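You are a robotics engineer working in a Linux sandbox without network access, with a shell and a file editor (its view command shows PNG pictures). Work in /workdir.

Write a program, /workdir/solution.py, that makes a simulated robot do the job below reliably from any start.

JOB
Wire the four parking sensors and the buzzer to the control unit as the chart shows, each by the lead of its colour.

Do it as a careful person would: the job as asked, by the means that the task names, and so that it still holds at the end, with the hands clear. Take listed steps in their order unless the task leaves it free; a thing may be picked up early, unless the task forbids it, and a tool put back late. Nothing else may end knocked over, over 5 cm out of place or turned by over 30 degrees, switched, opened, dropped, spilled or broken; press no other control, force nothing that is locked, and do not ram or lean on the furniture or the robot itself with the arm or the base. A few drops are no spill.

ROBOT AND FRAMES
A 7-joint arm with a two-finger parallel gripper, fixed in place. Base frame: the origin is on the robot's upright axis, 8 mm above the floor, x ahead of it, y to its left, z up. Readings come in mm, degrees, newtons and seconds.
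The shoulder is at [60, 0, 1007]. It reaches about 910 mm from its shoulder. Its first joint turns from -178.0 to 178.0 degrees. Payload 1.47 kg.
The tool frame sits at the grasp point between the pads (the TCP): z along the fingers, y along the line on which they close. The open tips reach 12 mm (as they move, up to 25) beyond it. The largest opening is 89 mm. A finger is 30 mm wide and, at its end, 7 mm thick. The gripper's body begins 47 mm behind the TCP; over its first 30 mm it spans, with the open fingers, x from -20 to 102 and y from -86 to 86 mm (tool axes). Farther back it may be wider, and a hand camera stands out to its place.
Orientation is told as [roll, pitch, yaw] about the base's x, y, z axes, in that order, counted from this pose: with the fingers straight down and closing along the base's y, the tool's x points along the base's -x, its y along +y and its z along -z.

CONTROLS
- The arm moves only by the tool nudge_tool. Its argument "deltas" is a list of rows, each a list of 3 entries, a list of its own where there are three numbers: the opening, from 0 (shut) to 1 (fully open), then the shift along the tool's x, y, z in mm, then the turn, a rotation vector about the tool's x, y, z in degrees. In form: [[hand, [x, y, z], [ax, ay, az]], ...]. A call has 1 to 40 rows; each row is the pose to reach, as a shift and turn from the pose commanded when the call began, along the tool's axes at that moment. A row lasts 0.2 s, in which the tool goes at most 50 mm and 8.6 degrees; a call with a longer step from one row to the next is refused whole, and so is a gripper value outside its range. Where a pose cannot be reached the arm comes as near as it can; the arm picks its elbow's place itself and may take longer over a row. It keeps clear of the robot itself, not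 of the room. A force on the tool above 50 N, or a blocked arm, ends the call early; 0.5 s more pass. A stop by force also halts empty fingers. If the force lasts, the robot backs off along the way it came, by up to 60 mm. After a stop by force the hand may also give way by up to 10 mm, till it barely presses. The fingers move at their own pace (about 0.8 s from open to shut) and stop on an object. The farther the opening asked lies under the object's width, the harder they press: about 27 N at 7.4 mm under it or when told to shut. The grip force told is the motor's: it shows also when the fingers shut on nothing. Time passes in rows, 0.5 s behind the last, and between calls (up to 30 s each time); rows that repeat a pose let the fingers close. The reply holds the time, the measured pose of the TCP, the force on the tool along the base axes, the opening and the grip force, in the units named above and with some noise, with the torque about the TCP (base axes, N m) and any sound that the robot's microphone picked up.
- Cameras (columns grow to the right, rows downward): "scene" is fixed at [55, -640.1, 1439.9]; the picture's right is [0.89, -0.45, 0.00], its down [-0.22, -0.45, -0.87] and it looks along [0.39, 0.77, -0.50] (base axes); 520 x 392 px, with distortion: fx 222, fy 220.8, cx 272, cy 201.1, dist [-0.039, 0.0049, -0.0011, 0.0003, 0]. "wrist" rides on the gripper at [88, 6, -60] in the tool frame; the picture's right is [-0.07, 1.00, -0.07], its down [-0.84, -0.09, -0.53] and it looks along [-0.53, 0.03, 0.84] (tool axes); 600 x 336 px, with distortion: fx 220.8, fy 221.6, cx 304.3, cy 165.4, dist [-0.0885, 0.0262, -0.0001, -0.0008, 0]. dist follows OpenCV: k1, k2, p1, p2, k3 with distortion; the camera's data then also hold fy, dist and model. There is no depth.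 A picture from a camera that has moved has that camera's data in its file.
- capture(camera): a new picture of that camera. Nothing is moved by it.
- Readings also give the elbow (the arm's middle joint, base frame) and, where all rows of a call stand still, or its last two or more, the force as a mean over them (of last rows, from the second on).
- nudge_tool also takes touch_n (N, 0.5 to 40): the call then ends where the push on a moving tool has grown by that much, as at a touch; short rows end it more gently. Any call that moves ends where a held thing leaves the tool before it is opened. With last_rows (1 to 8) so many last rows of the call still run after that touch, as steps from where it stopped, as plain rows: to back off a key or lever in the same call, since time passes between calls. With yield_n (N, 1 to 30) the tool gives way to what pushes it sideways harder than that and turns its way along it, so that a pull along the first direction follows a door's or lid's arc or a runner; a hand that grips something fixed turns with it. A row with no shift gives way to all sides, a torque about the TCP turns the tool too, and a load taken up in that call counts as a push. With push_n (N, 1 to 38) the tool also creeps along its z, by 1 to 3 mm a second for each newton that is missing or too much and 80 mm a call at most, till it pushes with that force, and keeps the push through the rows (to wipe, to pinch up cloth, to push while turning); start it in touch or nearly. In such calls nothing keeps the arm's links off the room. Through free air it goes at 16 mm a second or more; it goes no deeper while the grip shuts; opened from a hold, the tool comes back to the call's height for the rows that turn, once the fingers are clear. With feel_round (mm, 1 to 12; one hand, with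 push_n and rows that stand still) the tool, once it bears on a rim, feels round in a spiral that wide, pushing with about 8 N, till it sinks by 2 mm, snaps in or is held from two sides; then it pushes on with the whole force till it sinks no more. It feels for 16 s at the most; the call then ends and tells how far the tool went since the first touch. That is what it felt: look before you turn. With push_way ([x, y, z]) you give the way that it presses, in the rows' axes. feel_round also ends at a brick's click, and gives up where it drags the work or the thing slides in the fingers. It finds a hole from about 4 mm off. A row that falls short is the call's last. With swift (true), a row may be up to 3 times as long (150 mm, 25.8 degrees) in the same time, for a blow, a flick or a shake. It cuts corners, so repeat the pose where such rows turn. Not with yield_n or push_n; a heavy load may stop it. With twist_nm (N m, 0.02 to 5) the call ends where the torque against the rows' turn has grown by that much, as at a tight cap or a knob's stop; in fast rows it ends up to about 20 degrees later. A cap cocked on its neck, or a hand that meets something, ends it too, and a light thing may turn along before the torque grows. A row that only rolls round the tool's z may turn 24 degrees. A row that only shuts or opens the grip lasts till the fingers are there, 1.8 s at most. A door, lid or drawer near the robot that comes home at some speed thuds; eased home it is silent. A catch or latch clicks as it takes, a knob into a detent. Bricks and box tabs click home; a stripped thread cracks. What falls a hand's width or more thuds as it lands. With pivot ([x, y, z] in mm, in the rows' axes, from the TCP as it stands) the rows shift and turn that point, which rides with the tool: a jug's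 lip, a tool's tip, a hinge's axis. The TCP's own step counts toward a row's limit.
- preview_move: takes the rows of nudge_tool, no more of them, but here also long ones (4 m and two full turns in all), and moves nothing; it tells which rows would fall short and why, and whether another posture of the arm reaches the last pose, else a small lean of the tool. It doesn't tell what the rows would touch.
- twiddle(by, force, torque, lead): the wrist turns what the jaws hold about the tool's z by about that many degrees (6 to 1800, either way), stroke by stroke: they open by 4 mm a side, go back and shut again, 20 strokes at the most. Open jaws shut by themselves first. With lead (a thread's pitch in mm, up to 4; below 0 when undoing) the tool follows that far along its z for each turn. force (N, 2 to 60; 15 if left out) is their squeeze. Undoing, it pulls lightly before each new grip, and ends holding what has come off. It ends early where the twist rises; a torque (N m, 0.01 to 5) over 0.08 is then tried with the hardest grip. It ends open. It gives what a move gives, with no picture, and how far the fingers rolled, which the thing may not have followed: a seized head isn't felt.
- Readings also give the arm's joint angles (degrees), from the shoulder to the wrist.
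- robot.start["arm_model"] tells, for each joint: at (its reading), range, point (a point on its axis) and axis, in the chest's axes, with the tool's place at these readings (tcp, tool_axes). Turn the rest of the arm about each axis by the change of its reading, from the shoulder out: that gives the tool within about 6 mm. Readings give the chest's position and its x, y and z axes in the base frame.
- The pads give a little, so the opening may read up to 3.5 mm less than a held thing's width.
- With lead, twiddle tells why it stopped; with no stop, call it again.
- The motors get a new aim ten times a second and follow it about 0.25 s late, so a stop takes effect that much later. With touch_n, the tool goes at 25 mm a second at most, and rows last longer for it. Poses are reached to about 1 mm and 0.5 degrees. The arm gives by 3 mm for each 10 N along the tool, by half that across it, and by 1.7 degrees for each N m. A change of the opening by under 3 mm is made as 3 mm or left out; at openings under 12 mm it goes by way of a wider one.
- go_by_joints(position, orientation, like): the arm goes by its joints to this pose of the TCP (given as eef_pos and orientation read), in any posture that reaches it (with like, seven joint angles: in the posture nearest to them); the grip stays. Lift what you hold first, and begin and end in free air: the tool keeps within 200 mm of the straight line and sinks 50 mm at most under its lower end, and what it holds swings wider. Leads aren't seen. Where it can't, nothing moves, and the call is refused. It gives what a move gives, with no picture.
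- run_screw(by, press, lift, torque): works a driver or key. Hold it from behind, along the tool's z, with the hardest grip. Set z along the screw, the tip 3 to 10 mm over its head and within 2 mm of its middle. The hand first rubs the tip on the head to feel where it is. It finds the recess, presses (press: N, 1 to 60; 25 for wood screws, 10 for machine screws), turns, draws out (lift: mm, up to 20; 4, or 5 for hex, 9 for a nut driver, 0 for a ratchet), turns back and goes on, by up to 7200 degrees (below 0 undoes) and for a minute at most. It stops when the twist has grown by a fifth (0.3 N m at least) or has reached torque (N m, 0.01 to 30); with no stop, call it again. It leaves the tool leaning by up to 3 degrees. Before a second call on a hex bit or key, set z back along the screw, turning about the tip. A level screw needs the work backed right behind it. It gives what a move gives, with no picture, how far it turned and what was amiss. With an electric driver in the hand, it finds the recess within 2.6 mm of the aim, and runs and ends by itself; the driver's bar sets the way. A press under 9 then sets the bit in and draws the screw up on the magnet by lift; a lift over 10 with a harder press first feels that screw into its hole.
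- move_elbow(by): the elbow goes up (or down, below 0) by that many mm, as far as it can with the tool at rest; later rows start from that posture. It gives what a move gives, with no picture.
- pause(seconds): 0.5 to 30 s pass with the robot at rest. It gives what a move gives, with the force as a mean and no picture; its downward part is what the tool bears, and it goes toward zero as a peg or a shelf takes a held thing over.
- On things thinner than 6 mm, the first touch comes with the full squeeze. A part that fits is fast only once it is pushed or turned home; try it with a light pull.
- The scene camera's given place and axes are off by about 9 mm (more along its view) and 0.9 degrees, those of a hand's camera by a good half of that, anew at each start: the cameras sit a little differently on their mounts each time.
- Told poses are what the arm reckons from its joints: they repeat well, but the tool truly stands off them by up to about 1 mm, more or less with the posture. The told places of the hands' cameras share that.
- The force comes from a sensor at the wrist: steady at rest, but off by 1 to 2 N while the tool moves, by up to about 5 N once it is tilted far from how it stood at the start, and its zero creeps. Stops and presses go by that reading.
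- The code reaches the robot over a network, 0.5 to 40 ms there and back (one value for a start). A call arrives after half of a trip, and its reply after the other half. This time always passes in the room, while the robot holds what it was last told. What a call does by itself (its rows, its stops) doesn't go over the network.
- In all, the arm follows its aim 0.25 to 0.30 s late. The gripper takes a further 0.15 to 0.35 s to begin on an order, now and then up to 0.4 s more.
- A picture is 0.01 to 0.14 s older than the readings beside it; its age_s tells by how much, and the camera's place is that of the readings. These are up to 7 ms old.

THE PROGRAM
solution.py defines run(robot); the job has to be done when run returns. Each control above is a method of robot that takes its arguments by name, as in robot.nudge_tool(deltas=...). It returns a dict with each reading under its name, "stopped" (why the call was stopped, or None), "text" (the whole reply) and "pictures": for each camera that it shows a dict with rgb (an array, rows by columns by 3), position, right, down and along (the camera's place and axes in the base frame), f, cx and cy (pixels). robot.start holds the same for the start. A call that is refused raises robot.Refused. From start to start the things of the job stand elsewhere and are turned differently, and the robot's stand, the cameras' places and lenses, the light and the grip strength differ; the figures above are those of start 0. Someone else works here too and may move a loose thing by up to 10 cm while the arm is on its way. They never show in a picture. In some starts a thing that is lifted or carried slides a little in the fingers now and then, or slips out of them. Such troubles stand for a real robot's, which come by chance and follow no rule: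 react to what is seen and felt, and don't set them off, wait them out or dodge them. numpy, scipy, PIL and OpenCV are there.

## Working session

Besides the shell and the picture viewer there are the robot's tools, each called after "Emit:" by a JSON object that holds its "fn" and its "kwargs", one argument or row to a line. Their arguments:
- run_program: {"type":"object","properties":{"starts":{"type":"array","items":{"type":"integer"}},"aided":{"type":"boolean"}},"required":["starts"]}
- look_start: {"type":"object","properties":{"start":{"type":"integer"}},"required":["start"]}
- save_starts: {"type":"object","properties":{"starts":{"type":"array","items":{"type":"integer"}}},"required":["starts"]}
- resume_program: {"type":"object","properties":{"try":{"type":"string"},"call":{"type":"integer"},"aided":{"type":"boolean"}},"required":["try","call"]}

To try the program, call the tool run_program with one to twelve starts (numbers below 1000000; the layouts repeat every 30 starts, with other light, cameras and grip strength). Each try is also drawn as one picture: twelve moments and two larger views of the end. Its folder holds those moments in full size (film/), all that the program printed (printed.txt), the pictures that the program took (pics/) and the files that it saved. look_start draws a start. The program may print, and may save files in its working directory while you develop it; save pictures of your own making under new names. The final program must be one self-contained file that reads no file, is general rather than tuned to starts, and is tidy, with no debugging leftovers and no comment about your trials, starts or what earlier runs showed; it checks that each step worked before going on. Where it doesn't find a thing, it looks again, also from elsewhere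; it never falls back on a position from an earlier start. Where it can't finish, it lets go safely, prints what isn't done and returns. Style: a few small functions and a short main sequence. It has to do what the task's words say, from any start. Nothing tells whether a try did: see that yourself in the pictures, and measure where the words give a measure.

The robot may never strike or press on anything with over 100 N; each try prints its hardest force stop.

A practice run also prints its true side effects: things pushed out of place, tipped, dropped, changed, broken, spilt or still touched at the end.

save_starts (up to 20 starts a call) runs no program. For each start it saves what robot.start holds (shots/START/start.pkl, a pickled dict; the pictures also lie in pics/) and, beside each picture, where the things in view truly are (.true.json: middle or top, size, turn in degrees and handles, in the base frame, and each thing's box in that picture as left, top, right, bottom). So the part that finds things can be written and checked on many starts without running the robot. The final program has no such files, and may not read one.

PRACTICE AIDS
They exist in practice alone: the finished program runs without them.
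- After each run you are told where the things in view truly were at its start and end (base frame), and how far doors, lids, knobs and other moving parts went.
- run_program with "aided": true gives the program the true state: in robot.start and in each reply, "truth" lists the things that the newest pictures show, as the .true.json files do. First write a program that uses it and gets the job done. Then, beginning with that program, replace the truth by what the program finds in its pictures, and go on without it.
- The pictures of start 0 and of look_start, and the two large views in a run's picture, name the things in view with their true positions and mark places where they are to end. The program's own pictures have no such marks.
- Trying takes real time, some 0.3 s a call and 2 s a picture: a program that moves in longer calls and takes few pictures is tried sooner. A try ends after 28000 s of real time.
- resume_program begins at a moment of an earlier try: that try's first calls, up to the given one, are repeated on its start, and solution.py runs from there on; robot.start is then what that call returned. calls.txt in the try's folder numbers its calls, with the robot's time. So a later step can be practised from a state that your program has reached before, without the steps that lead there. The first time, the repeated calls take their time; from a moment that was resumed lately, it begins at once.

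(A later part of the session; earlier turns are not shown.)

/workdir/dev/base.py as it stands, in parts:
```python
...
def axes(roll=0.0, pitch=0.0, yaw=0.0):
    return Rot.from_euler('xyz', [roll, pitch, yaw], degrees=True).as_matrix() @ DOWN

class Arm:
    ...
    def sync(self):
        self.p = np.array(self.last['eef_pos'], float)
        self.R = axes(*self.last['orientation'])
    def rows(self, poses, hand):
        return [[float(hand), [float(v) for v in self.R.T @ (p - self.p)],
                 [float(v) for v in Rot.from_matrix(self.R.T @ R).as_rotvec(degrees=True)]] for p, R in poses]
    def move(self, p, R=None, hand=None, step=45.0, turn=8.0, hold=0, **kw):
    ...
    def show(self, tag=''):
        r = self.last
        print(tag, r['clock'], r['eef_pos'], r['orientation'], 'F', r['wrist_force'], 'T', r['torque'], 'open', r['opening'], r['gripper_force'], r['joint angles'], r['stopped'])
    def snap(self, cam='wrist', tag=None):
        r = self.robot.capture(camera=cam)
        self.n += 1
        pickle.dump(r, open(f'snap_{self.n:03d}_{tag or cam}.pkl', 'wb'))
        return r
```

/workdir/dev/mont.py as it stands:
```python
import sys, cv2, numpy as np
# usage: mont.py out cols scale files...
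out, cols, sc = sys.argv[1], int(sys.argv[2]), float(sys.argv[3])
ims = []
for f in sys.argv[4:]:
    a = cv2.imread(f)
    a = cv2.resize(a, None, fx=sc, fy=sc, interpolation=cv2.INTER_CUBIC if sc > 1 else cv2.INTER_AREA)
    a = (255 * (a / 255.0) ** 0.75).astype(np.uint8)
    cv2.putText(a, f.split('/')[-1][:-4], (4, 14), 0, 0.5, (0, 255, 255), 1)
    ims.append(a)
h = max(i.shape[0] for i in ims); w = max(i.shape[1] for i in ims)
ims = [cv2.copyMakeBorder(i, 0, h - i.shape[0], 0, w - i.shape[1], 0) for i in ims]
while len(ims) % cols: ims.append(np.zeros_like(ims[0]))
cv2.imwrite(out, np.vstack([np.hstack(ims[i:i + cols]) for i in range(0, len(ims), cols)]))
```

```bash
cd /workdir; d=$(ls -d runs/* | tail -1); grep -v ^STOP $d/printed.txt | cut -c1-600
```

```text
-3 0 pos -13.7 -2.3 -0.2 F -0.3 0.8 -0.3 [0.1, -18.3, -6.6] 15.1 {} stopped in row 4: the force on the tool 
-2 0 pos -13.3 -1.9 0.6 F -0.2 0.9 0.0 [-0.2, -17.7, -6.5] 15.1 {} stopped in row 4: the force on the tool 
-1 0 pos -12.7 -1.0 -0.6 F 0.1 0.5 -0.1 [0.1, -18.1, -6.5] 15.1 {} stopped in row 5: the force on the tool 
1 0 pos -12.0 1.0 -0.1 F 0.5 0.7 -0.9 [0.1, -18.1, -6.5] 14.8 {} stopped in row 5: the force on the tool 
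2 0 pos -12.5 1.9 0.8 F 0.2 0.4 -0.6 [0.1, -18.0, -6.5] 14.8 {} stopped in row 5: the force on the tool 
3 0 pos -12.4 2.9 -0.5 F -1.0 0.7 -0.1 [-0.4, -17.8, -6.9] 14.8 {} stopped in row 5: the force on the tool 
0 -3 pos -13.2 -0.2 -2.5 F -0.1 -0.0 0.6 [0.1, -18.0, -6.6] 14.8 {} stopped in row 4: the force on the tool 
0 -2 pos -13.1 0.0 -1.9 F -0.5 0.6 -0.1 [0.1, -18.0, -6.5] 14.8 {} stopped in row 5: the force on the tool 
0 -1 pos -12.4 0.1 -1.2 F -0.9 0.5 -0.5 [0.1, -18.0, -6.5] 14.8 {} stopped in row 5: the force on the tool 
0 1 pos -12.3 0.0 0.8 F 0.6 0.6 -0.7 [0.1, -18.0, -6.5] 14.8 {} stopped in row 5: the force on the tool 
0 2 pos -12.5 0.1 1.3 F 0.5 1.4 -0.8 [0.1, -18.0, -7.0] 14.8 {} stopped in row 5: the force on the tool 
0 3 pos -13.6 0.5 4.1 F -0.7 0.6 0.0 [-0.5, -18.3, -6.3] 14.8 {} stopped in row 4: the force on the tool 
0 0 pos -12.0 0.1 -0.2 F 0.4 1.1 -1.3 [0.2, -18.0, -6.5] 14.8 {} stopped in row 5: the force on the tool 
push -14 pos -14.7 -1.0 -0.2 F -0.1 0.4 -0.4 [0.2, -18.0, -7.0] 14.8 {} 
push -13 pos -13.6 -1.2 0.6 F -0.1 -0.0 -0.3 [0.2, -18.0, -7.0] 14.8 {} 
push -12 pos -12.8 -1.0 0.5 F -1.5 -0.4 -0.3 [0.2, -17.9, -7.0] 14.8 {} 
push -11 pos -12.7 -0.9 0.6 F -2.6 -0.1 -0.1 [0.2, -17.9, -7.0] 14.8 {} 
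push -10 pos -11.8 -0.1 0.3 F -4.3 -0.3 0.4 [0.1, -17.8, -7.0] 14.8 {} 
push -9 pos -11.5 0.0 0.2 F -5.8 0.0 1.0 [0.2, -17.7, -6.9] 14.8 {} 
push -8 pos -11.2 0.0 0.1 F -6.3 -0.1 1.3 [0.2, -17.7, -6.9] 14.8 {} 
push -7 pos -10.7 0.3 0.0 F -7.5 0.1 1.8 [0.2, -17.6, -6.8] 14.8 {} 
push -6 pos -9.9 0.9 0.1 F -8.9 0.0 2.3 [0.1, -17.6, -6.8] 14.8 {} 
push -5 pos -9.8 0.9 0.1 F -10.0 -0.2 3.0 [0.1, -17.5, -6.8] 14.8 {} 
push -4 pos -9.3 0.8 0.1 F -12.0 -0.2 3.8 [-0.2, -17.4, -6.5] 14.8 {} 
push -3 pos -8.6 1.2 0.1 F -14.6 -1.4 4.9 [-0.2, -17.3, -6.5] 14.8 {} 
push -2 pos -8.6 1.2 0.1 F -15.8 -1.7 5.5 [-0.3, -17.2, -6.5] 14.8 {} 
push -1 pos -8.2 1.2 0.1 F -17.2 -1.7 5.9 [-0.3, -17.2, -6.5] 14.8 {} 
push 0 pos -8.1 1.2 0.2 F -18.0 -1.8 6.2 [-0.3, -17.1, -6.5] 14.8 {} 
push 1 pos -5.8 0.9 0.5 F -17.0 -1.8 6.0 [-0.3, -17.2, -6.5] 14.8 {} 
push 2 pos -4.9 1.1 0.4 F -16.1 -1.2 5.5 [-0.2, -17.2, -6.5] 14.8 {'heard': 'snap'} 
push 3 pos -4.1 1.0 0.3 F -16.2 -1.3 5.5 [-0.2, -17.2, -6.5] 14.8 {} 
push 4 pos -3.9 0.9 0.3 F -17.6 -1.5 6.0 [-0.3, -17.2, -6.5] 14.8 {} 
push 5 pos -3.8 0.9 0.3 F -20.1 -1.6 6.8 [-0.3, -17.1, -6.4] 14.8 {} 
push 6 pos -3.7 0.9 0.3 F -22.1 -2.2 6.5 [-0.4, -16.8, -6.4] 14.8 {} 
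push 7 pos -3.4 0.8 0.2 F -23.9 -2.1 7.0 [-0.4, -16.7, -6.3] 14.8 {} 
push 8 pos -3.3 0.9 0.2 F -26.8 -3.1 8.5 [-0.5, -16.4, -6.3] 14.8 {} 
clock: 85.9
eef_pos: [643.0, 143.6, 800.5]
orientation: [-0.5, -16.4, -6.3]
wrist_force: [-27.0, -0.1, 8.6]
mean force: [-26.99, -0.01, 8.48]
torque: [-0.09, 0.34, -0.05]
opening: 14.8
gripper_force: 26.4
joint angles: [17.5, 29.3, -2.9, 111.8, -12.2, 24.2, -148.0]
elbow: [241.1, 53.9, 1237.1]
joints allow a turn about the tool's z of: [360.0, -50.0]
chest position: [-0.7, -0.1, 1007.1]
chest axes: [[1.0, 0.0, 0.0008], [0.0, 1.0, 0.0001], [-0.0008, -0.0001, 1.0]]
[{'name': 'yellow lead', 'centre': [618.0, 284.0, 742.0], 'corners': [[624.0, 378.0, 734.0], [539.0, 202.0, 739.0], [635.0, 144.0, 777.0], [692.0, 371.0, 734.0]], 'top_z': 777.0}, {'name': 'yellow plug', 'centre': [656.0, 142.0, 777.0], 'size': [15.0, 15.0, 46.0], 'yaw': 84.0, 'tilt': 90, 'foot_top_z': [769.0, 784.0]}]
pull 8 pos -3.2 0.9 0.2 F -26.8 -3.1 8.5 [-0.5, -16.4, -6.3] 14.8 {} 
pull 7 pos -3.2 0.8 0.2 F -23.8 -1.9 7.2 [-0.4, -16.4, -6.3] 14.8 {} 
pull 6 pos -3.3 0.8 0.1 F -21.8 -1.9 6.5 [-0.4, -16.5, -6.3] 14.8 {} 
pull 5 pos -3.3 0.8 0.1 F -19.8 -1.9 5.8 [-0.4, -16.6, -6.3] 14.8 {} 
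pull 4 pos -3.4 0.7 0.0 F -16.8 -0.7 4.4 [-0.3, -16.7, -6.4] 14.8 {} 
pull 3 pos -3.4 0.7 0.0 F -14.9 -0.7 3.8 [-0.3, -16.8, -6.4] 14.8 {} 
pull 2 pos -3.5 0.7 -0.1 F -13.0 -0.7 3.1 [-0.3, -17.0, -6.4] 14.8 {} 
pull 1 pos -3.6 0.6 -0.2 F -9.9 0.3 1.8 [-0.2, -17.1, -6.4] 14.8 {} 
pull 0 pos -3.6 0.6 -0.2 F -7.7 0.4 1.0 [-0.1, -17.3, -6.4] 14.8 {} 
pull -1 pos -3.7 0.6 -0.3 F -5.7 0.4 0.3 [-0.1, -17.4, -6.5] 14.8 {} 
pull -2 pos -3.7 0.8 -0.5 F -2.9 1.8 -1.2 [0.0, -17.5, -6.5] 14.8 {} 
pull -3 pos -3.7 0.8 -0.5 F -1.3 2.5 -2.3 [0.0, -17.6, -6.5] 14.8 {} 
pull -4 pos -3.8 0.7 -0.5 F 0.1 2.8 -3.1 [0.0, -17.7, -6.5] 14.8 {} 
pull -5 pos -3.9 0.7 -0.6 F 3.2 3.7 -4.6 [0.1, -17.9, -6.5] 14.8 {} 
pull -6 pos -3.9 0.7 -0.6 F 3.3 3.7 -4.7 [0.1, -17.9, -6.5] 14.8 {} 
pull -7 pos -3.9 0.7 -0.7 F 5.3 3.8 -5.4 [0.1, -18.0, -6.6] 14.8 {} 
pull -8 pos -4.0 0.6 -0.7 F 8.5 4.9 -6.9 [0.2, -18.2, -6.5] 14.8 {} 
pull -9 pos -4.1 0.6 -0.7 F 10.6 5.0 -7.6 [0.2, -18.3, -6.6] 15.1 {} 
pull -10 pos -4.1 0.6 -0.8 F 12.7 5.1 -8.3 [0.2, -18.4, -6.6] 15.1 {} 
pull -11 pos -4.5 0.1 0.2 F 14.7 5.6 -8.3 [0.3, -18.6, -6.6] 15.1 {} 
pull -12 pos -5.6 0.3 0.5 F 14.9 5.5 -7.6 [0.3, -18.7, -6.6] 15.1 {} 
pull -13 pos -6.4 -0.3 1.0 F 15.1 5.4 -7.6 [0.3, -18.7, -6.6] 15.1 {} 
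pull -14 pos -6.4 -0.2 1.0 F 15.1 4.7 -7.2 [0.3, -18.8, -6.7] 15.1 {} 
pull -15 pos -6.9 -0.3 1.3 F 16.6 5.3 -7.9 [0.4, -18.9, -6.7] 15.1 {} 
[{'name': 'yellow lead', 'centre': [617.0, 284.0, 743.0], 'corners': [[624.0, 378.0, 734.0], [539.0, 202.0, 739.0], [633.0, 144.0, 779.0], [692.0, 371.0, 734.0]], 'top_z': 779.0}, {'name': 'yellow plug', 'centre': [654.0, 142.0, 778.0], 'size': [15.0, 15.0, 46.0], 'yaw': -35.0, 'tilt': 88, 'foot_top_z': [769.0, 786.0]}]
```

```bash
cd /workdir; cat dev/base.py > solution.py; cat >> solution.py <<'EOF'

def run(robot):
    a = Arm(robot)
    def joints(p, o, like):
        t = time.time()
        try:
            a.last = robot.go_by_joints(position=p, orientation=o, like=like); a.sync(); a.show('joints %.1fs' % (time.time() - t)); print(a.last['text'].split('\n')[-1])
        except robot.Refused as e:
            print('refused', p, o, e)
    def prev(poses):
        t = time.time()
        r = robot.preview_move(deltas=a.rows([(np.array(p, float), R) for p, R in poses], 0.3)); print('preview %.1fs' % (time.time() - t), {k: v for k, v in r.items() if k != 'truth'})
    joints([430, 130, 1050], [0, 0, -7], [20, 0, 0, 110, 0, 70, -150])
    joints([430, 130, 1050], [0, 0, 50], [20, 0, 0, 110, 0, 70, 150])
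    joints([547, 10, 860], [0, -15, 105], [0, 20, 0, 110, 0, 50, 75])
    prev([([547, 10, 762], axes(0, -15, 105)), ([547, 10, 810], axes(0, -15, 105)), ([600, 245, 800], axes(0, -15, -7)), ([660, 240, 800], axes(0, -15, -7))])
    Rr = Rot.from_rotvec(25 * np.array([np.cos(-.12), np.sin(-.12), 0]), degrees=True).as_matrix() @ axes(0, -15, -7)
    prev([([547, 10, 762], axes(0, -15, 105)), ([547, 10, 810], axes(0, -15, 105)), ([600, 245, 800], Rr), ([660, 240, 800], Rr)])
    prev([([547, 10, 762], axes(0, -15, 105)), ([547, 10, 810], axes(0, -15, 105)), ([700, 545, 800], axes(0, -15, -7)), ([760, 540, 800], axes(0, -15, -7))])
    a.move([547, 10, 810], hand=0.3); a.show()
    a.move([590, 245, 810], Rr); a.show(); a.snap('scene'); print(a.last['elbow'])
    a.last = robot.move_elbow(by=-30); a.sync(); a.show('elbow'); print(a.last['elbow'])
    a.last = robot.move_elbow(by=-30); a.sync(); a.show('elbow'); print(a.last['elbow']); a.snap('scene')
    a.move([610, 243, 800], Rr); a.show(); print(a.last['elbow'])
    a.move([590, 245, 810], Rr); a.show(); print(a.last['elbow'])
    a.last = robot.move_elbow(by=300); a.sync(); a.show('elbow'); print(a.last['elbow'])
    joints([590, 245, 810], [0, -15, -7], [25, 20, 0, 110, 0, 30, -150])
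    joints([630, 240, 800], [0, -15, -7], [25, 20, 0, 110, 0, 30, -150])
    joints([590, 245, 810], [0, -15, -7], [25, 20, 0, 110, 160, -50, 30]); a.snap('scene')
    joints([430, 130, 1050], [0, 0, -7], [20, 0, 0, 110, 0, 70, -150])
EOF
```

```text
(no output)
```

Emit:
{"fn": "run_program", "kwargs": {
  "starts": [0],
  "aided": true
}}

```text
start 0: the program ran to its end; ended at 36 s after 20 calls; force stops 1, the hardest at 70 N; side effects: none; picture: runs/006_start0/film.png
truly, at the start (base frame, mm): red lead middle [485.0, 432.0, 734.0]; red plug middle [530.0, 276.0, 739.0], turned 125.0 degrees; red plug middle [566.0, 298.0, 739.0], turned 156.0 degrees; yellow lead middle [606.0, 330.0, 734.0]; yellow plug middle [540.0, 181.0, 739.0], turned 67.0 degrees; green lead middle [584.0, -155.0, 734.0]; green plug middle [547.0, 18.0, 739.0], turned -90.0 degrees; green plug middle [595.0, -31.0, 739.0], turned -135.0 degrees; blue lead middle [465.0, -96.0, 734.0]; blue plug middle [435.0, 34.0, 739.0], turned -39.0 degrees; blue plug middle [479.0, 76.0, 739.0], turned -60.0 degrees; white lead middle [533.0, 273.0, 737.0]; white plug middle [427.0, 160.0, 739.0], turned -149.0 degrees; white plug middle [458.0, 132.0, 739.0], turned 52.0 degrees
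truly, at the end (base frame, mm): red lead middle [485.0, 432.0, 734.0]; red plug middle [530.0, 276.0, 739.0], turned 125.0 degrees; red plug middle [566.0, 298.0, 739.0], turned 156.0 degrees; yellow lead middle [606.0, 330.0, 734.0]; yellow plug middle [540.0, 181.0, 739.0], turned 67.0 degrees; yellow plug middle [582.0, 182.0, 739.0], turned 131.0 degrees; green lead middle [584.0, -155.0, 734.0]; green plug middle [547.0, 18.0, 739.0], turned -90.0 degrees; green plug middle [595.0, -31.0, 739.0], turned -135.0 degrees; blue lead middle [465.0, -96.0, 734.0]; blue plug middle [435.0, 34.0, 739.0], turned -39.0 degrees; blue plug middle [479.0, 76.0, 739.0], turned -60.0 degrees; white lead middle [533.0, 273.0, 737.0]; white plug middle [427.0, 160.0, 739.0], turned -149.0 degrees; white plug middle [458.0, 132.0, 739.0], turned 52.0 degrees
l short': 'row 3, 4 (row 3: joint 7 at its end (1 is at the shoulder); short by 117.0 mm and 24.0 degrees; no clear posture reaches the last pose from here)', 'pictures': {}}
 11.8 [547.1, 9.7, 809.9] [0.0, -15.0, 105.0] F [-0.3, 0.4, 0.0] T [-0.06, -0.04, -0.01] open 26.5 0.1 [-12.5, 19.9, 8.9, 119.2, 15.3, 47.0, 60.0] None
 15.4 [589.2, 244.7, 809.3] [25.8, -13.5, -13.5] F [-0.3, 0.7, 0.4] T [-0.12, -0.03, -0.06] open 26.5 0.1 [19.7, 24.4, 6.3, 121.2, 49.7, 12.6, 168.6] None
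[217.1, 62.0, 1252.1]
elbow 17.1 [589.1, 245.6, 809.3] [25.7, -13.3, -13.2] F [0.0, 0.7, 0.0] T [-0.09, 0.0, -0.03] open 26.5 0.1 [70.1, 36.3, -50.6, 117.2, 82.4, 36.2, 152.5] None
[166.0, 173.8, 1224.1]
elbow 18.1 [589.4, 244.4, 809.0] [25.6, -13.3, -13.3] F [-0.1, 0.9, 0.2] T [-0.12, 0.0, -0.04] open 26.5 0.1 [78.4, 44.5, -62.1, 117.0, 89.4, 45.2, 151.7] None
[149.9, 209.1, 1198.9]
 19.0 [609.5, 243.2, 799.6] [25.6, -13.8, -13.2] F [-0.3, 0.6, 0.3] T [-0.1, -0.03, -0.04] open 26.5 0.1 [74.1, 47.4, -59.8, 113.0, 90.3, 45.8, 151.3] None
[168.1, 212.0, 1186.1]
 19.7 [589.8, 245.1, 810.3] [25.6, -13.9, -13.4] F [0.0, 0.6, 0.1] T [-0.09, 0.02, -0.03] open 26.5 0.1 [78.9, 44.5, -62.3, 117.2, 89.8, 44.6, 151.4] None
[148.8, 210.1, 1198.9]
elbow 21.0 [589.7, 245.4, 810.3] [25.5, -13.9, -13.2] F [-0.1, 0.4, 0.0] T [-0.04, -0.01, -0.01] open 26.5 0.0 [51.4, 27.6, -27.8, 118.4, 70.6, 23.8, 156.2] None
[190.0, 123.1, 1245.1]
joints 3.4s 27.5 [590.3, 245.2, 809.7] [0.1, -15.2, -7.1] F [0.0, 0.3, 0.1] T [-0.04, 0.0, -0.01] open 26.5 0.0 [34.3, 26.7, -8.3, 113.7, -10.1, 27.7, -137.1] None
chest axes: [[1.0, 0.0, 0.0], [0.0, 1.0, 0.0], [0.0, 0.0, 1.0]]
joints 0.9s 28.6 [630.2, 239.8, 800.0] [-0.1, -15.0, -6.9] F [0.4, 0.5, 0.0] T [-0.08, 0.07, -0.02] open 26.5 0.0 [27.9, 32.9, -3.9, 104.9, -11.6, 30.0, -138.8] None
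chest axes: [[1.0, 0.0, 0.0], [0.0, 1.0, 0.0], [0.0, 0.0, 1.0]]
joints 2.0s 32.2 [665.6, 272.5, 801.0] [-39.4, -9.7, 85.7] F [-1.4, 2.0, 0.1] T [-0.09, -0.02, -0.08] open 26.5 0.0 [15.3, 50.1, 30.6, 90.1, 89.6, -35.8, 21.6] the force on the tool passed its limit at 70 N (the readings are from after the stop); the commanded pose is now the measured one
stopped: the force on the tool passed its limit at 70 N (the readings are from after the stop); the commanded pose is now the measured one
joints 2.2s 36.4 [429.6, 129.3, 1050.8] [0.1, -0.1, -7.0] F [-0.1, 0.8, 0.1] T [-0.12, -0.01, 0.0] open 27.6 0.1 [30.1, -17.4, -9.3, 120.7, -2.8, 76.3, -151.2] None
stops so far: 1, the hardest at 70 N
```

```bash
cd /workdir; d=$(ls -d runs/* | tail -1); cat $d/printed.txt | cut -c1-1200 | head -14
```

```text
joints 0.8s 1.4 [430.1, 128.2, 1049.9] [0.2, -0.1, -6.9] F [-0.2, 0.3, 0.3] T [-0.05, -0.02, 0.0] open 88.9 0.0 [32.5, -17.5, -11.6, 120.8, -3.4, 76.2, -150.8] None
chest axes: [[1.0, -0.0001, 0.0], [0.0001, 1.0, 0.0], [0.0, 0.0, 1.0]]
joints 3.4s 8.0 [429.8, 130.3, 1050.4] [0.1, 0.0, 50.2] F [-0.1, 0.3, 0.1] T [-0.04, -0.01, 0.0] open 88.9 0.1 [7.3, -17.1, 10.4, 120.5, 3.2, 76.5, 146.3] None
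chest axes: [[1.0, 0.0, 0.0], [0.0, 1.0, 0.0], [0.0, 0.0, 1.0]]
joints 1.6s 10.4 [547.0, 10.3, 860.3] [-0.1, -15.1, 104.8] F [-0.3, 0.5, 0.1] T [-0.08, -0.03, 0.0] open 88.9 0.0 [-13.0, 14.5, 9.1, 117.4, 14.9, 54.1, 61.7] None
chest axes: [[1.0, -0.0001, 0.0], [0.0001, 1.0, 0.0], [0.0, 0.0, 1.0]]
preview 0.1s {'stopped': None, 'text': 'every row is in reach', 'every row is in reach': '', 'pictures': {}}
preview 0.1s {'stopped': None, 'text': 'every row is in reach', 'every row is in reach': '', 'pictures': {}}
preview 0.4s {'stopped': None, 'text': 'would fall short: row 3, 4 (row 3: joint 7 at its end (1 is at the shoulder); short by 117.0 mm and 24.0 degrees; no clear posture reaches the last pose from here)', 'would fall short': 'row 3, 4 (row 3: joint 7 at its end (1 is at the shoulder); short by 117.0 mm and 24.0 degrees; no clear posture reaches the last pose from here)', 'pictures': {}}
 11.8 [547.1, 9.7, 809.9] [0.0, -15.0, 105.0] F [-0.3, 0.4, 0.0] T [-0.06, -0.04, -0.01] open 26.5 0.1 [-12.5, 19.9, 8.9, 119.2, 15.3, 47.0, 60.0] None
 15.4 [589.2, 244.7, 809.3] [25.8, -13.5, -13.5] F [-0.3, 0.7, 0.4] T [-0.12, -0.03, -0.06] open 26.5 0.1 [19.7, 24.4, 6.3, 121.2, 49.7, 12.6, 168.6] None
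[217.1, 62.0, 1252.1]
elbow 17.1 [589.1, 245.6, 809.3] [25.7, -13.3, -13.2] F [0.0, 0.7, 0.0] T [-0.09, 0.0, -0.03] open 26.5 0.1 [70.1, 36.3, -50.6, 117.2, 82.4, 36.2, 152.5] None
[166.0, 173.8, 1224.1]
```

```bash
cd /workdir; cat dev/base.py > solution.py; cat >> solution.py <<'EOF'

def run(robot):
    a = Arm(robot)
    az0 = np.degrees(np.arctan2(a.p[1], a.p[0] - 60))
    side = np.sign(robot.start['joint angles'][6])
    for d in (0, -50, 50):
        az = az0 + d
        a.move([60 + 370 * np.cos(np.radians(az)), 370 * np.sin(np.radians(az)), 1100], axes(0, -12, az + 18 * side), hand=1.0, hold=1); a.show()
        a.snap()
EOF
```

```text
(no output)
```

Emit:
{"fn": "run_program", "kwargs": {
  "starts": [0,1,2,3,4,5,6,7,8,9],
  "aided": true
}}

```text
start 0: the program ran to its end; ended at 9 s after 6 calls; force stops 0; side effects: none; picture: runs/007_start0/film.png
truly, at the start (base frame, mm): red lead middle [485.0, 432.0, 734.0]; red plug middle [530.0, 276.0, 739.0], turned 125.0 degrees; red plug middle [566.0, 298.0, 739.0], turned 156.0 degrees; yellow lead middle [606.0, 330.0, 734.0]; yellow plug middle [540.0, 181.0, 739.0], turned 67.0 degrees; green lead middle [584.0, -155.0, 734.0]; green plug middle [547.0, 18.0, 739.0], turned -90.0 degrees; green plug middle [595.0, -31.0, 739.0], turned -135.0 degrees; blue lead middle [465.0, -96.0, 734.0]; blue plug middle [435.0, 34.0, 739.0], turned -39.0 degrees; blue plug middle [479.0, 76.0, 739.0], turned -60.0 degrees; white lead middle [533.0, 273.0, 737.0]; white plug middle [427.0, 160.0, 739.0], turned -149.0 degrees; white plug middle [458.0, 132.0, 739.0], turned 52.0 degrees
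truly, at the end (base frame, mm): red lead middle [485.0, 432.0, 734.0]; yellow lead middle [606.0, 330.0, 734.0]; green lead middle [584.0, -155.0, 734.0]; green plug middle [547.0, 18.0, 739.0], turned -90.0 degrees; green plug middle [595.0, -31.0, 739.0], turned -135.0 degrees; blue lead middle [465.0, -96.0, 734.0]; white lead middle [533.0, 273.0, 737.0]
 2.0 [219.4, 333.1, 1100.0] [-0.1, -12.0, 46.5] F [-0.1, 0.3, -0.4] T [-0.04, -0.01, 0.0] open 88.9 0.0 [69.0, -30.3, -1.5, 126.4, -5.4, 72.7, -157.8] None
 4.3 [418.9, 91.9, 1099.9] [0.0, -11.8, -3.5] F [0.0, 0.3, 0.1] T [-0.05, 0.01, 0.0] open 88.9 0.1 [45.0, -32.5, -20.5, 125.6, -17.3, 75.4, -147.0] None
 8.8 [-93.3, 336.2, 1100.3] [-0.1, -12.3, 96.5] F [-0.1, 0.4, 0.0] T [-0.06, -0.01, 0.0] open 88.9 0.1 [147.5, -33.5, -21.9, 126.0, -18.9, 75.5, -145.4] None

start 1: the program ran to its end; ended at 8 s after 6 calls; force stops 0; side effects: none; picture: runs/007_start1/film.png
truly, at the start (base frame, mm): red lead middle [541.0, -366.0, 733.0]; red plug middle [389.0, -431.0, 738.0], turned 111.0 degrees; red plug middle [454.0, -499.0, 738.0], turned -108.0 degrees; yellow lead middle [453.0, -588.0, 735.0]; yellow plug middle [329.0, -551.0, 739.0], turned 124.0 degrees; yellow plug middle [295.0, -592.0, 738.0], turned -146.0 degrees; green lead middle [25.0, -504.0, 737.0]; green plug middle [179.0, -533.0, 738.0], turned -121.0 degrees; green plug middle [151.0, -602.0, 738.0], turned -140.0 degrees; blue lead middle [56.0, -482.0, 736.0]; blue plug middle [205.0, -425.0, 738.0], turned 133.0 degrees; blue plug middle [216.0, -465.0, 738.0], turned 137.0 degrees; white lead middle [460.0, -338.0, 735.0]; white plug middle [336.0, -405.0, 739.0], turned 174.0 degrees; white plug middle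 [294.0, -352.0, 738.0], turned 119.0 degrees
truly, at the end (base frame, mm): red lead middle [541.0, -366.0, 733.0]; red plug middle [389.0, -431.0, 738.0], turned 111.0 degrees; red plug middle [454.0, -499.0, 738.0], turned -108.0 degrees; yellow lead middle [453.0, -588.0, 735.0]; yellow plug middle [329.0, -551.0, 739.0], turned 124.0 degrees; yellow plug middle [295.0, -592.0, 738.0], turned -146.0 degrees; green lead middle [25.0, -504.0, 737.0]; green plug middle [179.0, -533.0, 738.0], turned -121.0 degrees; green plug middle [151.0, -602.0, 738.0], turned -140.0 degrees; blue lead middle [56.0, -482.0, 736.0]; blue plug middle [205.0, -425.0, 738.0], turned 133.0 degrees; blue plug middle [216.0, -465.0, 738.0], turned 137.0 degrees; white lead middle [460.0, -338.0, 735.0]; white plug middle [336.0, -405.0, 739.0], turned 174.0 degrees; white plug middle [294.0, -352.0, 738.0], turned 119.0 degrees
 1.6 [330.0, -252.4, 1099.5] [0.3, -12.0, -25.1] F [-0.1, -0.1, 0.2] T [0.02, -0.01, 0.01] open 88.7 0.1 [-57.5, -30.6, 8.6, 126.3, 10.0, 73.4, 153.5] None
 4.0 [39.7, -369.1, 1099.9] [0.2, -12.0, -75.1] F [-0.1, 0.3, 0.0] T [-0.03, -0.01, 0.0] open 88.7 0.1 [-85.8, -30.4, -7.4, 126.3, 0.0, 72.5, 162.4] None
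 7.6 [427.2, 46.1, 1100.1] [-0.1, -12.1, 24.8] F [-0.5, -0.1, -0.2] T [0.03, -0.08, 0.0] open 88.7 0.1 [-73.8, -56.3, 44.2, 122.3, 47.0, 96.0, 120.2] None

start 2: the program ran to its end; ended at 9 s after 6 calls; force stops 0; side effects: none; picture: runs/007_start2/film.png
truly, at the start (base frame, mm): red lead middle [225.0, 604.0, 754.0]; red plug middle [294.0, 462.0, 757.0], turned 22.0 degrees; red plug middle [331.0, 481.0, 757.0], turned 79.0 degrees; yellow lead middle [274.0, 637.0, 752.0]; yellow plug middle [370.0, 510.0, 757.0], turned 49.0 degrees; yellow plug middle [400.0, 539.0, 757.0], turned 35.0 degrees; green lead middle [553.0, 259.0, 752.0]; green plug middle [459.0, 381.0, 757.0], turned -86.0 degrees; green plug middle [505.0, 418.0, 757.0], turned 119.0 degrees; blue lead middle [465.0, 230.0, 752.0]; blue plug middle [343.0, 324.0, 757.0], turned -74.0 degrees; blue plug middle [379.0, 368.0, 757.0], turned 25.0 degrees; white lead middle [199.0, 578.0, 753.0]; white plug middle [217.0, 424.0, 757.0], turned -154.0 degrees; white plug middle [261.0, 426.0, 757.0], turned -165.0 degrees
truly, at the end (base frame, mm): red lead middle [225.0, 604.0, 754.0]; red plug middle [294.0, 462.0, 757.0], turned 22.0 degrees; red plug middle [331.0, 481.0, 757.0], turned 79.0 degrees; yellow lead middle [274.0, 637.0, 752.0]; yellow plug middle [370.0, 510.0, 757.0], turned 49.0 degrees; yellow plug middle [400.0, 539.0, 757.0], turned 35.0 degrees; green lead middle [553.0, 259.0, 752.0]; green plug middle [459.0, 381.0, 757.0], turned -86.0 degrees; green plug middle [505.0, 418.0, 757.0], turned 119.0 degrees; blue lead middle [465.0, 230.0, 752.0]; blue plug middle [343.0, 324.0, 757.0], turned -74.0 degrees; blue plug middle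 [379.0, 368.0, 757.0], turned 25.0 degrees; white lead middle [199.0, 578.0, 753.0]; white plug middle [217.0, 424.0, 757.0], turned -154.0 degrees; white plug middle [261.0, 426.0, 757.0], turned -165.0 degrees
 1.9 [252.6, 316.6, 1100.5] [-0.2, -12.0, 40.8] F [-0.1, -0.1, 0.1] T [0.01, 0.0, -0.01] open 88.8 0.0 [66.5, -30.1, -3.8, 126.1, -6.9, 72.9, -156.5] None
 4.2 [425.8, 55.8, 1100.2] [-0.1, -11.8, -9.3] F [0.0, -0.2, -0.1] T [0.04, 0.01, 0.0] open 88.8 0.0 [42.3, -33.2, -22.4, 125.5, -18.9, 76.0, -145.5] None
 8.7 [-58.8, 350.5, 1100.1] [0.1, -12.1, 90.7] F [0.1, -0.3, 0.3] T [0.03, 0.01, 0.0] open 88.8 0.0 [135.1, -32.0, -17.5, 126.0, -15.4, 74.5, -148.6] None

start 3: the program ran to its end; ended at 8 s after 6 calls; force stops 0; side effects: none; picture: runs/007_start3/film.png
truly, at the start (base frame, mm): red lead middle [584.0, 60.0, 736.0]; red plug middle [528.0, -112.0, 739.0], turned 93.0 degrees; red plug middle [581.0, -68.0, 741.0], turned -122.0 degrees; yellow lead middle [619.0, 106.0, 735.0]; yellow plug middle [611.0, -46.0, 739.0], turned -91.0 degrees; yellow plug middle [682.0, -48.0, 739.0], turned 134.0 degrees; green lead middle [644.0, -329.0, 735.0]; green plug middle [627.0, -171.0, 739.0], turned -102.0 degrees; green plug middle [669.0, -170.0, 739.0], turned -164.0 degrees; blue lead middle [570.0, -289.0, 736.0]; blue plug middle [483.0, -137.0, 739.0], turned 34.0 degrees; blue plug middle [531.0, -158.0, 739.0], turned 30.0 degrees; white lead middle [457.0, -9.0, 734.0]; white plug middle [400.0, -179.0, 739.0], turned 62.0 degrees; white plug middle [454.0, -145.0, 739.0], turned -77.0 degrees
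truly, at the end (base frame, mm): red lead middle [584.0, 60.0, 736.0]; red plug middle [528.0, -112.0, 739.0], turned 93.0 degrees; red plug middle [581.0, -68.0, 741.0], turned -122.0 degrees; yellow lead middle [619.0, 106.0, 735.0]; yellow plug middle [611.0, -46.0, 739.0], turned -91.0 degrees; yellow plug middle [682.0, -48.0, 739.0], turned 134.0 degrees; green lead middle [644.0, -329.0, 735.0]; green plug middle [627.0, -171.0, 739.0], turned -102.0 degrees; green plug middle [669.0, -170.0, 739.0], turned -164.0 degrees; blue lead middle [570.0, -289.0, 736.0]; blue plug middle [483.0, -137.0, 739.0], turned 34.0 degrees; blue plug middle [531.0, -158.0, 739.0], turned 30.0 degrees; white lead middle [457.0, -9.0, 734.0]; white plug middle [400.0, -179.0, 739.0], turned 62.0 degrees; white plug middle [454.0, -145.0, 739.0], turned -77.0 degrees
 1.3 [370.4, -201.5, 1099.5] [0.0, -12.2, -14.9] F [0.0, 0.3, 0.3] T [-0.05, 0.01, -0.01] open 88.9 0.1 [-29.6, -30.4, -4.4, 126.6, 1.7, 72.2, 160.9] None
 3.5 [105.0, -367.2, 1100.1] [-0.2, -11.8, -65.0] F [-0.3, 0.5, 0.7] T [-0.05, -0.04, 0.0] open 88.9 0.1 [-62.4, -31.9, -16.9, 126.2, -6.7, 72.9, 168.6] None
 7.6 [413.7, 108.8, 1100.1] [-0.2, -11.9, 35.1] F [-0.3, 0.4, -0.1] T [-0.06, -0.05, -0.01] open 88.9 0.0 [-72.8, -63.5, 44.5, 121.0, 52.8, 103.6, 114.6] None

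start 4: the program ran to its end; ended at 7 s after 6 calls; force stops 0; side effects: none; picture: runs/007_start4/film.png
truly, at the start (base frame, mm): red lead middle [297.0, 443.0, 745.0]; red plug middle [414.0, 337.0, 749.0], turned -110.0 degrees; red plug middle [440.0, 370.0, 749.0], turned -157.0 degrees; yellow lead middle [283.0, 491.0, 747.0]; yellow plug middle [410.0, 432.0, 750.0], turned 23.0 degrees; yellow plug middle [447.0, 477.0, 749.0], turned 56.0 degrees; green lead middle [694.0, 282.0, 744.0]; green plug middle [564.0, 323.0, 749.0], turned 25.0 degrees; green plug middle [543.0, 352.0, 749.0], turned -49.0 degrees; blue lead middle [635.0, 132.0, 745.0]; blue plug middle [568.0, 229.0, 750.0], turned -146.0 degrees; blue plug middle [553.0, 264.0, 749.0], turned -7.0 degrees; white lead middle [188.0, 490.0, 745.0]; white plug middle [267.0, 350.0, 749.0], turned 102.0 degrees; white plug middle [279.0, 362.0, 749.0], turned -46.0 degrees
truly, at the end (base frame, mm): red lead middle [297.0, 443.0, 745.0]; red plug middle [414.0, 337.0, 749.0], turned -110.0 degrees; red plug middle [440.0, 370.0, 749.0], turned -157.0 degrees; yellow lead middle [283.0, 491.0, 747.0]; yellow plug middle [410.0, 432.0, 750.0], turned 23.0 degrees; yellow plug middle [447.0, 477.0, 749.0], turned 56.0 degrees; green lead middle [694.0, 282.0, 744.0]; green plug middle [564.0, 323.0, 749.0], turned 25.0 degrees; green plug middle [543.0, 352.0, 749.0], turned -49.0 degrees; blue lead middle [635.0, 132.0, 745.0]; blue plug middle [568.0, 229.0, 750.0], turned -146.0 degrees; blue plug middle [553.0, 264.0, 749.0], turned -7.0 degrees; white lead middle [188.0, 490.0, 745.0]; white plug middle [267.0, 350.0, 749.0], turned 102.0 degrees; white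 plug middle [279.0, 362.0, 749.0], turned -46.0 degrees
 1.2 [398.7, 148.2, 1100.7] [0.0, -12.0, 5.7] F [-0.3, 0.1, 0.1] T [-0.01, -0.03, -0.01] open 88.8 0.1 [80.8, -41.4, -36.5, 124.4, -31.8, 82.4, -133.8] None
 3.3 [391.6, -164.1, 1100.0] [0.0, -12.1, -44.5] F [0.1, -0.2, -0.3] T [0.02, 0.02, -0.01] open 88.8 0.0 [52.3, -54.4, -43.9, 122.5, -45.5, 94.3, -121.1] None
 6.7 [164.0, 355.4, 1099.7] [0.2, -11.9, 55.6] F [0.8, -0.1, 0.1] T [0.0, 0.09, 0.01] open 88.8 0.1 [97.2, -31.5, -15.5, 126.0, -13.9, 74.2, -149.9] None

start 5: the program ran to its end; ended at 7 s after 6 calls; force stops 0; side effects: none; picture: runs/007_start5/film.png
truly, at the start (base frame, mm): red lead middle [410.0, 619.0, 747.0]; red plug middle [398.0, 472.0, 751.0], turned -114.0 degrees; red plug middle [428.0, 460.0, 751.0], turned 112.0 degrees; yellow lead middle [512.0, 488.0, 746.0]; yellow plug middle [550.0, 319.0, 751.0], turned -157.0 degrees; yellow plug middle [549.0, 358.0, 751.0], turned -8.0 degrees; green lead middle [573.0, 123.0, 746.0]; green plug middle [498.0, 251.0, 751.0], turned -98.0 degrees; green plug middle [551.0, 283.0, 751.0], turned 47.0 degrees; blue lead middle [362.0, 189.0, 746.0]; blue plug middle [310.0, 364.0, 751.0], turned 143.0 degrees; blue plug middle [412.0, 321.0, 751.0], turned -121.0 degrees; white lead middle [359.0, 502.0, 746.0]; white plug middle [365.0, 365.0, 751.0], turned -96.0 degrees; white plug middle [456.0, 363.0, 751.0], turned 22.0 degrees
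truly, at the end (base frame, mm): red lead middle [410.0, 619.0, 747.0]; red plug middle [398.0, 472.0, 751.0], turned -114.0 degrees; red plug middle [428.0, 460.0, 751.0], turned 112.0 degrees; yellow lead middle [512.0, 488.0, 746.0]; yellow plug middle [550.0, 319.0, 751.0], turned -157.0 degrees; yellow plug middle [549.0, 358.0, 751.0], turned -8.0 degrees; green lead middle [573.0, 123.0, 746.0]; green plug middle [498.0, 251.0, 751.0], turned -98.0 degrees; green plug middle [551.0, 283.0, 751.0], turned 47.0 degrees; blue lead middle [362.0, 189.0, 746.0]; blue plug middle [310.0, 364.0, 751.0], turned 143.0 degrees; blue plug middle [412.0, 321.0, 751.0], turned -121.0 degrees; white lead middle [359.0, 502.0, 746.0]; white plug middle [365.0, 365.0, 751.0], turned -96.0 degrees; white plug middle [456.0, 363.0, 751.0], turned 22.0 degrees
 1.2 [405.2, 132.0, 1100.1] [0.2, -11.9, 3.1] F [-0.2, -0.3, -0.1] T [0.04, -0.04, 0.0] open 88.8 0.1 [68.8, -37.5, -31.6, 125.0, -26.2, 79.1, -138.9] None
 3.4 [383.0, -179.9, 1099.5] [0.0, -11.9, -47.1] F [-0.2, 0.2, 0.0] T [-0.02, -0.02, 0.0] open 88.8 0.1 [41.7, -48.9, -42.1, 123.3, -40.2, 89.1, -126.0] None
 7.0 [180.4, 349.3, 1099.9] [0.1, -12.1, 53.0] F [-0.3, -0.1, -0.1] T [0.01, -0.04, -0.01] open 88.8 0.0 [84.1, -30.7, -7.9, 126.4, -9.2, 73.1, -154.2] None

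start 6: the program ran to its end; ended at 7 s after 6 calls; force stops 0; side effects: none; picture: runs/007_start6/film.png
truly, at the start (base frame, mm): red lead middle [688.0, 92.0, 740.0]; red plug middle [570.0, 10.0, 745.0], turned -171.0 degrees; red plug middle [597.0, -51.0, 745.0], turned -116.0 degrees; yellow lead middle [639.0, -127.0, 740.0]; yellow plug middle [470.0, -191.0, 745.0], turned -3.0 degrees; yellow plug middle [528.0, -181.0, 745.0], turned -95.0 degrees; green lead middle [399.0, -374.0, 740.0]; green plug middle [524.0, -260.0, 745.0], turned 20.0 degrees; green plug middle [533.0, -307.0, 745.0], turned -164.0 degrees; blue lead middle [280.0, -386.0, 740.0]; blue plug middle [355.0, -258.0, 745.0], turned -61.0 degrees; blue plug middle [390.0, -261.0, 745.0], turned -46.0 degrees; white lead middle [469.0, -9.0, 740.0]; white plug middle [375.0, -102.0, 745.0], turned -152.0 degrees; white plug middle [431.0, -174.0, 745.0], turned -97.0 degrees
truly, at the end (base frame, mm): red lead middle [688.0, 92.0, 740.0]; red plug middle [570.0, 10.0, 745.0], turned -171.0 degrees; red plug middle [597.0, -51.0, 745.0], turned -116.0 degrees; yellow lead middle [639.0, -127.0, 740.0]; green lead middle [399.0, -374.0, 740.0]; blue lead middle [280.0, -386.0, 740.0]; blue plug middle [355.0, -258.0, 745.0], turned -61.0 degrees; blue plug middle [390.0, -261.0, 745.0], turned -46.0 degrees; white lead middle [469.0, -9.0, 740.0]; white plug middle [375.0, -102.0, 745.0], turned -152.0 degrees
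 1.2 [412.8, -111.8, 1099.8] [-0.1, -12.0, 0.3] F [0.2, 0.2, -0.3] T [-0.03, 0.03, -0.01] open 88.7 0.1 [-54.6, -34.2, 24.8, 125.6, 20.6, 76.3, 144.0] None
 3.5 [201.3, -342.1, 1099.4] [0.0, -11.9, -49.6] F [0.2, 0.4, 0.2] T [-0.04, 0.03, -0.01] open 88.7 0.1 [-77.8, -30.3, 5.8, 126.3, 7.9, 73.0, 155.5] None
 7.2 [372.0, 199.4, 1100.0] [0.0, -11.7, 50.5] F [0.0, -0.1, -0.2] T [0.02, 0.0, 0.0] open 88.7 0.1 [-70.2, -74.1, 42.3, 119.2, 60.6, 116.2, 107.5] None

start 7: the program ran to its end; ended at 8 s after 6 calls; force stops 0; side effects: none; picture: runs/007_start7/film.png
truly, at the start (base frame, mm): red lead middle [348.0, 482.0, 739.0]; red plug middle [338.0, 330.0, 744.0], turned -138.0 degrees; red plug middle [389.0, 323.0, 744.0], turned -65.0 degrees; yellow lead middle [441.0, 440.0, 756.0]; yellow plug middle [452.0, 285.0, 744.0], turned 150.0 degrees; yellow plug middle [492.0, 297.0, 744.0], turned 97.0 degrees; green lead middle [691.0, 95.0, 739.0]; green plug middle [545.0, 142.0, 744.0], turned -45.0 degrees; green plug middle [551.0, 185.0, 744.0], turned 147.0 degrees; blue lead middle [467.0, 6.0, 739.0]; blue plug middle [402.0, 154.0, 744.0], turned -178.0 degrees; blue plug middle [443.0, 161.0, 744.0], turned -39.0 degrees; white lead middle [240.0, 337.0, 739.0]; white plug middle [307.0, 213.0, 744.0], turned -103.0 degrees; white plug middle [347.0, 204.0, 744.0], turned 160.0 degrees
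truly, at the end (base frame, mm): red lead middle [348.0, 482.0, 739.0]; red plug middle [338.0, 330.0, 744.0], turned -138.0 degrees; red plug middle [389.0, 323.0, 744.0], turned -65.0 degrees; yellow lead middle [441.0, 440.0, 756.0]; yellow plug middle [452.0, 285.0, 744.0], turned 150.0 degrees; yellow plug middle [492.0, 297.0, 744.0], turned 97.0 degrees; green lead middle [691.0, 95.0, 739.0]; green plug middle [545.0, 142.0, 744.0], turned -45.0 degrees; green plug middle [551.0, 185.0, 744.0], turned 147.0 degrees; blue lead middle [467.0, 6.0, 739.0]; blue plug middle [402.0, 154.0, 744.0], turned -178.0 degrees; blue plug middle [443.0, 161.0, 744.0], turned -39.0 degrees; white lead middle [240.0, 337.0, 739.0]; white plug middle [307.0, 213.0, 744.0], turned -103.0 degrees; white plug middle [347.0, 204.0, 744.0], turned 160.0 degrees
 1.2 [417.8, -93.1, 1099.8] [0.2, -12.0, 3.4] F [0.2, 0.1, 0.2] T [-0.01, 0.04, 0.0] open 88.9 0.1 [-31.5, -30.8, 10.5, 126.2, 11.1, 73.5, 152.5] None
 3.5 [218.8, -334.3, 1099.5] [0.2, -12.1, -46.5] F [0.0, -0.2, -0.1] T [0.04, -0.01, 0.01] open 88.9 0.0 [-56.3, -30.5, -8.1, 126.5, -0.4, 72.3, 162.9] None
 7.6 [361.2, 214.8, 1099.8] [0.1, -11.9, 53.4] F [-0.3, 0.4, 0.2] T [-0.06, -0.04, -0.01] open 88.9 0.1 [-70.0, -76.5, 41.2, 119.1, 62.4, 119.2, 106.0] None

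start 8: the program ran to its end; ended at 7 s after 6 calls; force stops 0; side effects: none; picture: runs/007_start8/film.png
truly, at the start (base frame, mm): red lead middle [508.0, 562.0, 744.0]; red plug middle [406.0, 426.0, 749.0], turned 166.0 degrees; red plug middle [522.0, 400.0, 749.0], turned -33.0 degrees; yellow lead middle [576.0, 478.0, 745.0]; yellow plug middle [548.0, 329.0, 749.0], turned -106.0 degrees; yellow plug middle [575.0, 315.0, 749.0], turned 118.0 degrees; green lead middle [528.0, 107.0, 744.0]; green plug middle [508.0, 273.0, 749.0], turned 133.0 degrees; green plug middle [549.0, 251.0, 749.0], turned -141.0 degrees; blue lead middle [446.0, 58.0, 744.0]; blue plug middle [434.0, 179.0, 749.0], turned -87.0 degrees; blue plug middle [473.0, 242.0, 749.0], turned 72.0 degrees; white lead middle [316.0, 394.0, 726.0]; white plug middle [331.0, 237.0, 749.0], turned -161.0 degrees; white plug middle [371.0, 251.0, 749.0], turned -159.0 degrees
truly, at the end (base frame, mm): red lead middle [508.0, 562.0, 744.0]; red plug middle [406.0, 426.0, 749.0], turned 166.0 degrees; red plug middle [522.0, 400.0, 749.0], turned -33.0 degrees; yellow lead middle [576.0, 478.0, 745.0]; yellow plug middle [548.0, 329.0, 749.0], turned -106.0 degrees; yellow plug middle [575.0, 315.0, 749.0], turned 118.0 degrees; green lead middle [528.0, 107.0, 744.0]; green plug middle [508.0, 273.0, 749.0], turned 133.0 degrees; green plug middle [549.0, 251.0, 749.0], turned -141.0 degrees; blue lead middle [446.0, 58.0, 744.0]; blue plug middle [434.0, 179.0, 749.0], turned -87.0 degrees; blue plug middle [473.0, 242.0, 749.0], turned 72.0 degrees; white lead middle [316.0, 394.0, 726.0]; white plug middle [331.0, 237.0, 749.0], turned -161.0 degrees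; white plug middle [371.0, 251.0, 749.0], turned -159.0 degrees
 1.6 [428.7, -30.9, 1099.9] [0.3, -11.9, -22.9] F [0.1, -0.3, -0.1] T [0.05, 0.01, 0.01] open 88.7 0.1 [67.1, -49.7, -42.5, 123.1, -40.9, 89.7, -125.3] None
 3.9 [272.8, -302.8, 1099.4] [0.1, -11.8, -72.7] F [-0.4, -0.2, 0.3] T [0.04, -0.05, 0.02] open 88.7 0.1 [34.9, -63.3, -44.7, 121.0, -52.7, 103.5, -114.8] None
 7.4 [320.2, 262.6, 1100.0] [-0.2, -12.1, 27.3] F [0.4, -0.2, 0.2] T [0.02, 0.05, 0.02] open 88.7 0.0 [82.8, -34.3, -25.0, 125.6, -21.1, 76.6, -143.4] None

start 9: the program ran to its end; ended at 7 s after 6 calls; force stops 0; side effects: none; picture: runs/007_start9/film.png
truly, at the start (base frame, mm): red lead middle [656.0, -57.0, 752.0]; red plug middle [511.0, -131.0, 757.0], turned -141.0 degrees; red plug middle [547.0, -146.0, 757.0], turned -107.0 degrees; yellow lead middle [696.0, -120.0, 752.0]; yellow plug middle [575.0, -199.0, 757.0], turned -88.0 degrees; yellow plug middle [587.0, -240.0, 757.0], turned -64.0 degrees; green lead middle [448.0, -401.0, 769.0]; green plug middle [514.0, -251.0, 757.0], turned 108.0 degrees; green plug middle [523.0, -293.0, 757.0], turned 137.0 degrees; blue lead middle [404.0, -363.0, 752.0]; blue plug middle [430.0, -205.0, 757.0], turned 157.0 degrees; blue plug middle [470.0, -217.0, 757.0], turned 19.0 degrees; white lead middle [538.0, -21.0, 752.0]; white plug middle [390.0, -144.0, 757.0], turned 79.0 degrees; white plug middle [476.0, -73.0, 757.0], turned 113.0 degrees
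truly, at the end (base frame, mm): red lead middle [656.0, -57.0, 752.0]; red plug middle [511.0, -131.0, 757.0], turned -141.0 degrees; red plug middle [547.0, -146.0, 757.0], turned -107.0 degrees; yellow lead middle [696.0, -120.0, 752.0]; yellow plug middle [575.0, -199.0, 757.0], turned -88.0 degrees; yellow plug middle [587.0, -240.0, 757.0], turned -64.0 degrees; green lead middle [448.0, -401.0, 769.0]; green plug middle [514.0, -251.0, 757.0], turned 108.0 degrees; green plug middle [523.0, -293.0, 757.0], turned 137.0 degrees; blue lead middle [404.0, -363.0, 752.0]; blue plug middle [430.0, -205.0, 757.0], turned 157.0 degrees; blue plug middle [470.0, -217.0, 757.0], turned 19.0 degrees; white lead middle [538.0, -21.0, 752.0]; white plug middle [390.0, -144.0, 757.0], turned 79.0 degrees; white plug middle [476.0, -73.0, 757.0], turned 113.0 degrees
 1.2 [404.8, 133.6, 1099.7] [0.0, -12.0, 3.1] F [-0.3, 0.2, 0.3] T [-0.04, -0.04, 0.0] open 88.8 0.2 [68.3, -37.1, -31.1, 125.1, -26.0, 78.9, -138.9] None
 3.4 [383.8, -179.2, 1099.7] [0.0, -12.0, -46.9] F [-0.1, 0.9, 0.3] T [-0.13, -0.02, -0.02] open 88.8 0.0 [41.2, -48.5, -41.9, 123.3, -39.8, 88.7, -126.4] None
 7.0 [179.3, 350.3, 1100.2] [-0.2, -11.7, 53.2] F [0.9, -0.4, 0.1] T [0.04, 0.13, 0.04] open 88.8 0.1 [84.2, -30.2, -7.7, 125.9, -9.2, 73.5, -154.3] None
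```

```bash
cd /workdir; python3 dev/mont.py v/a.png 4 0.8 $(for s in 1 2 3 4 5 6 7 8; do ls runs/007_start$s/pics/*wrist.png | sed -n '2p;4p'; done)
```

```text
(no output)
```

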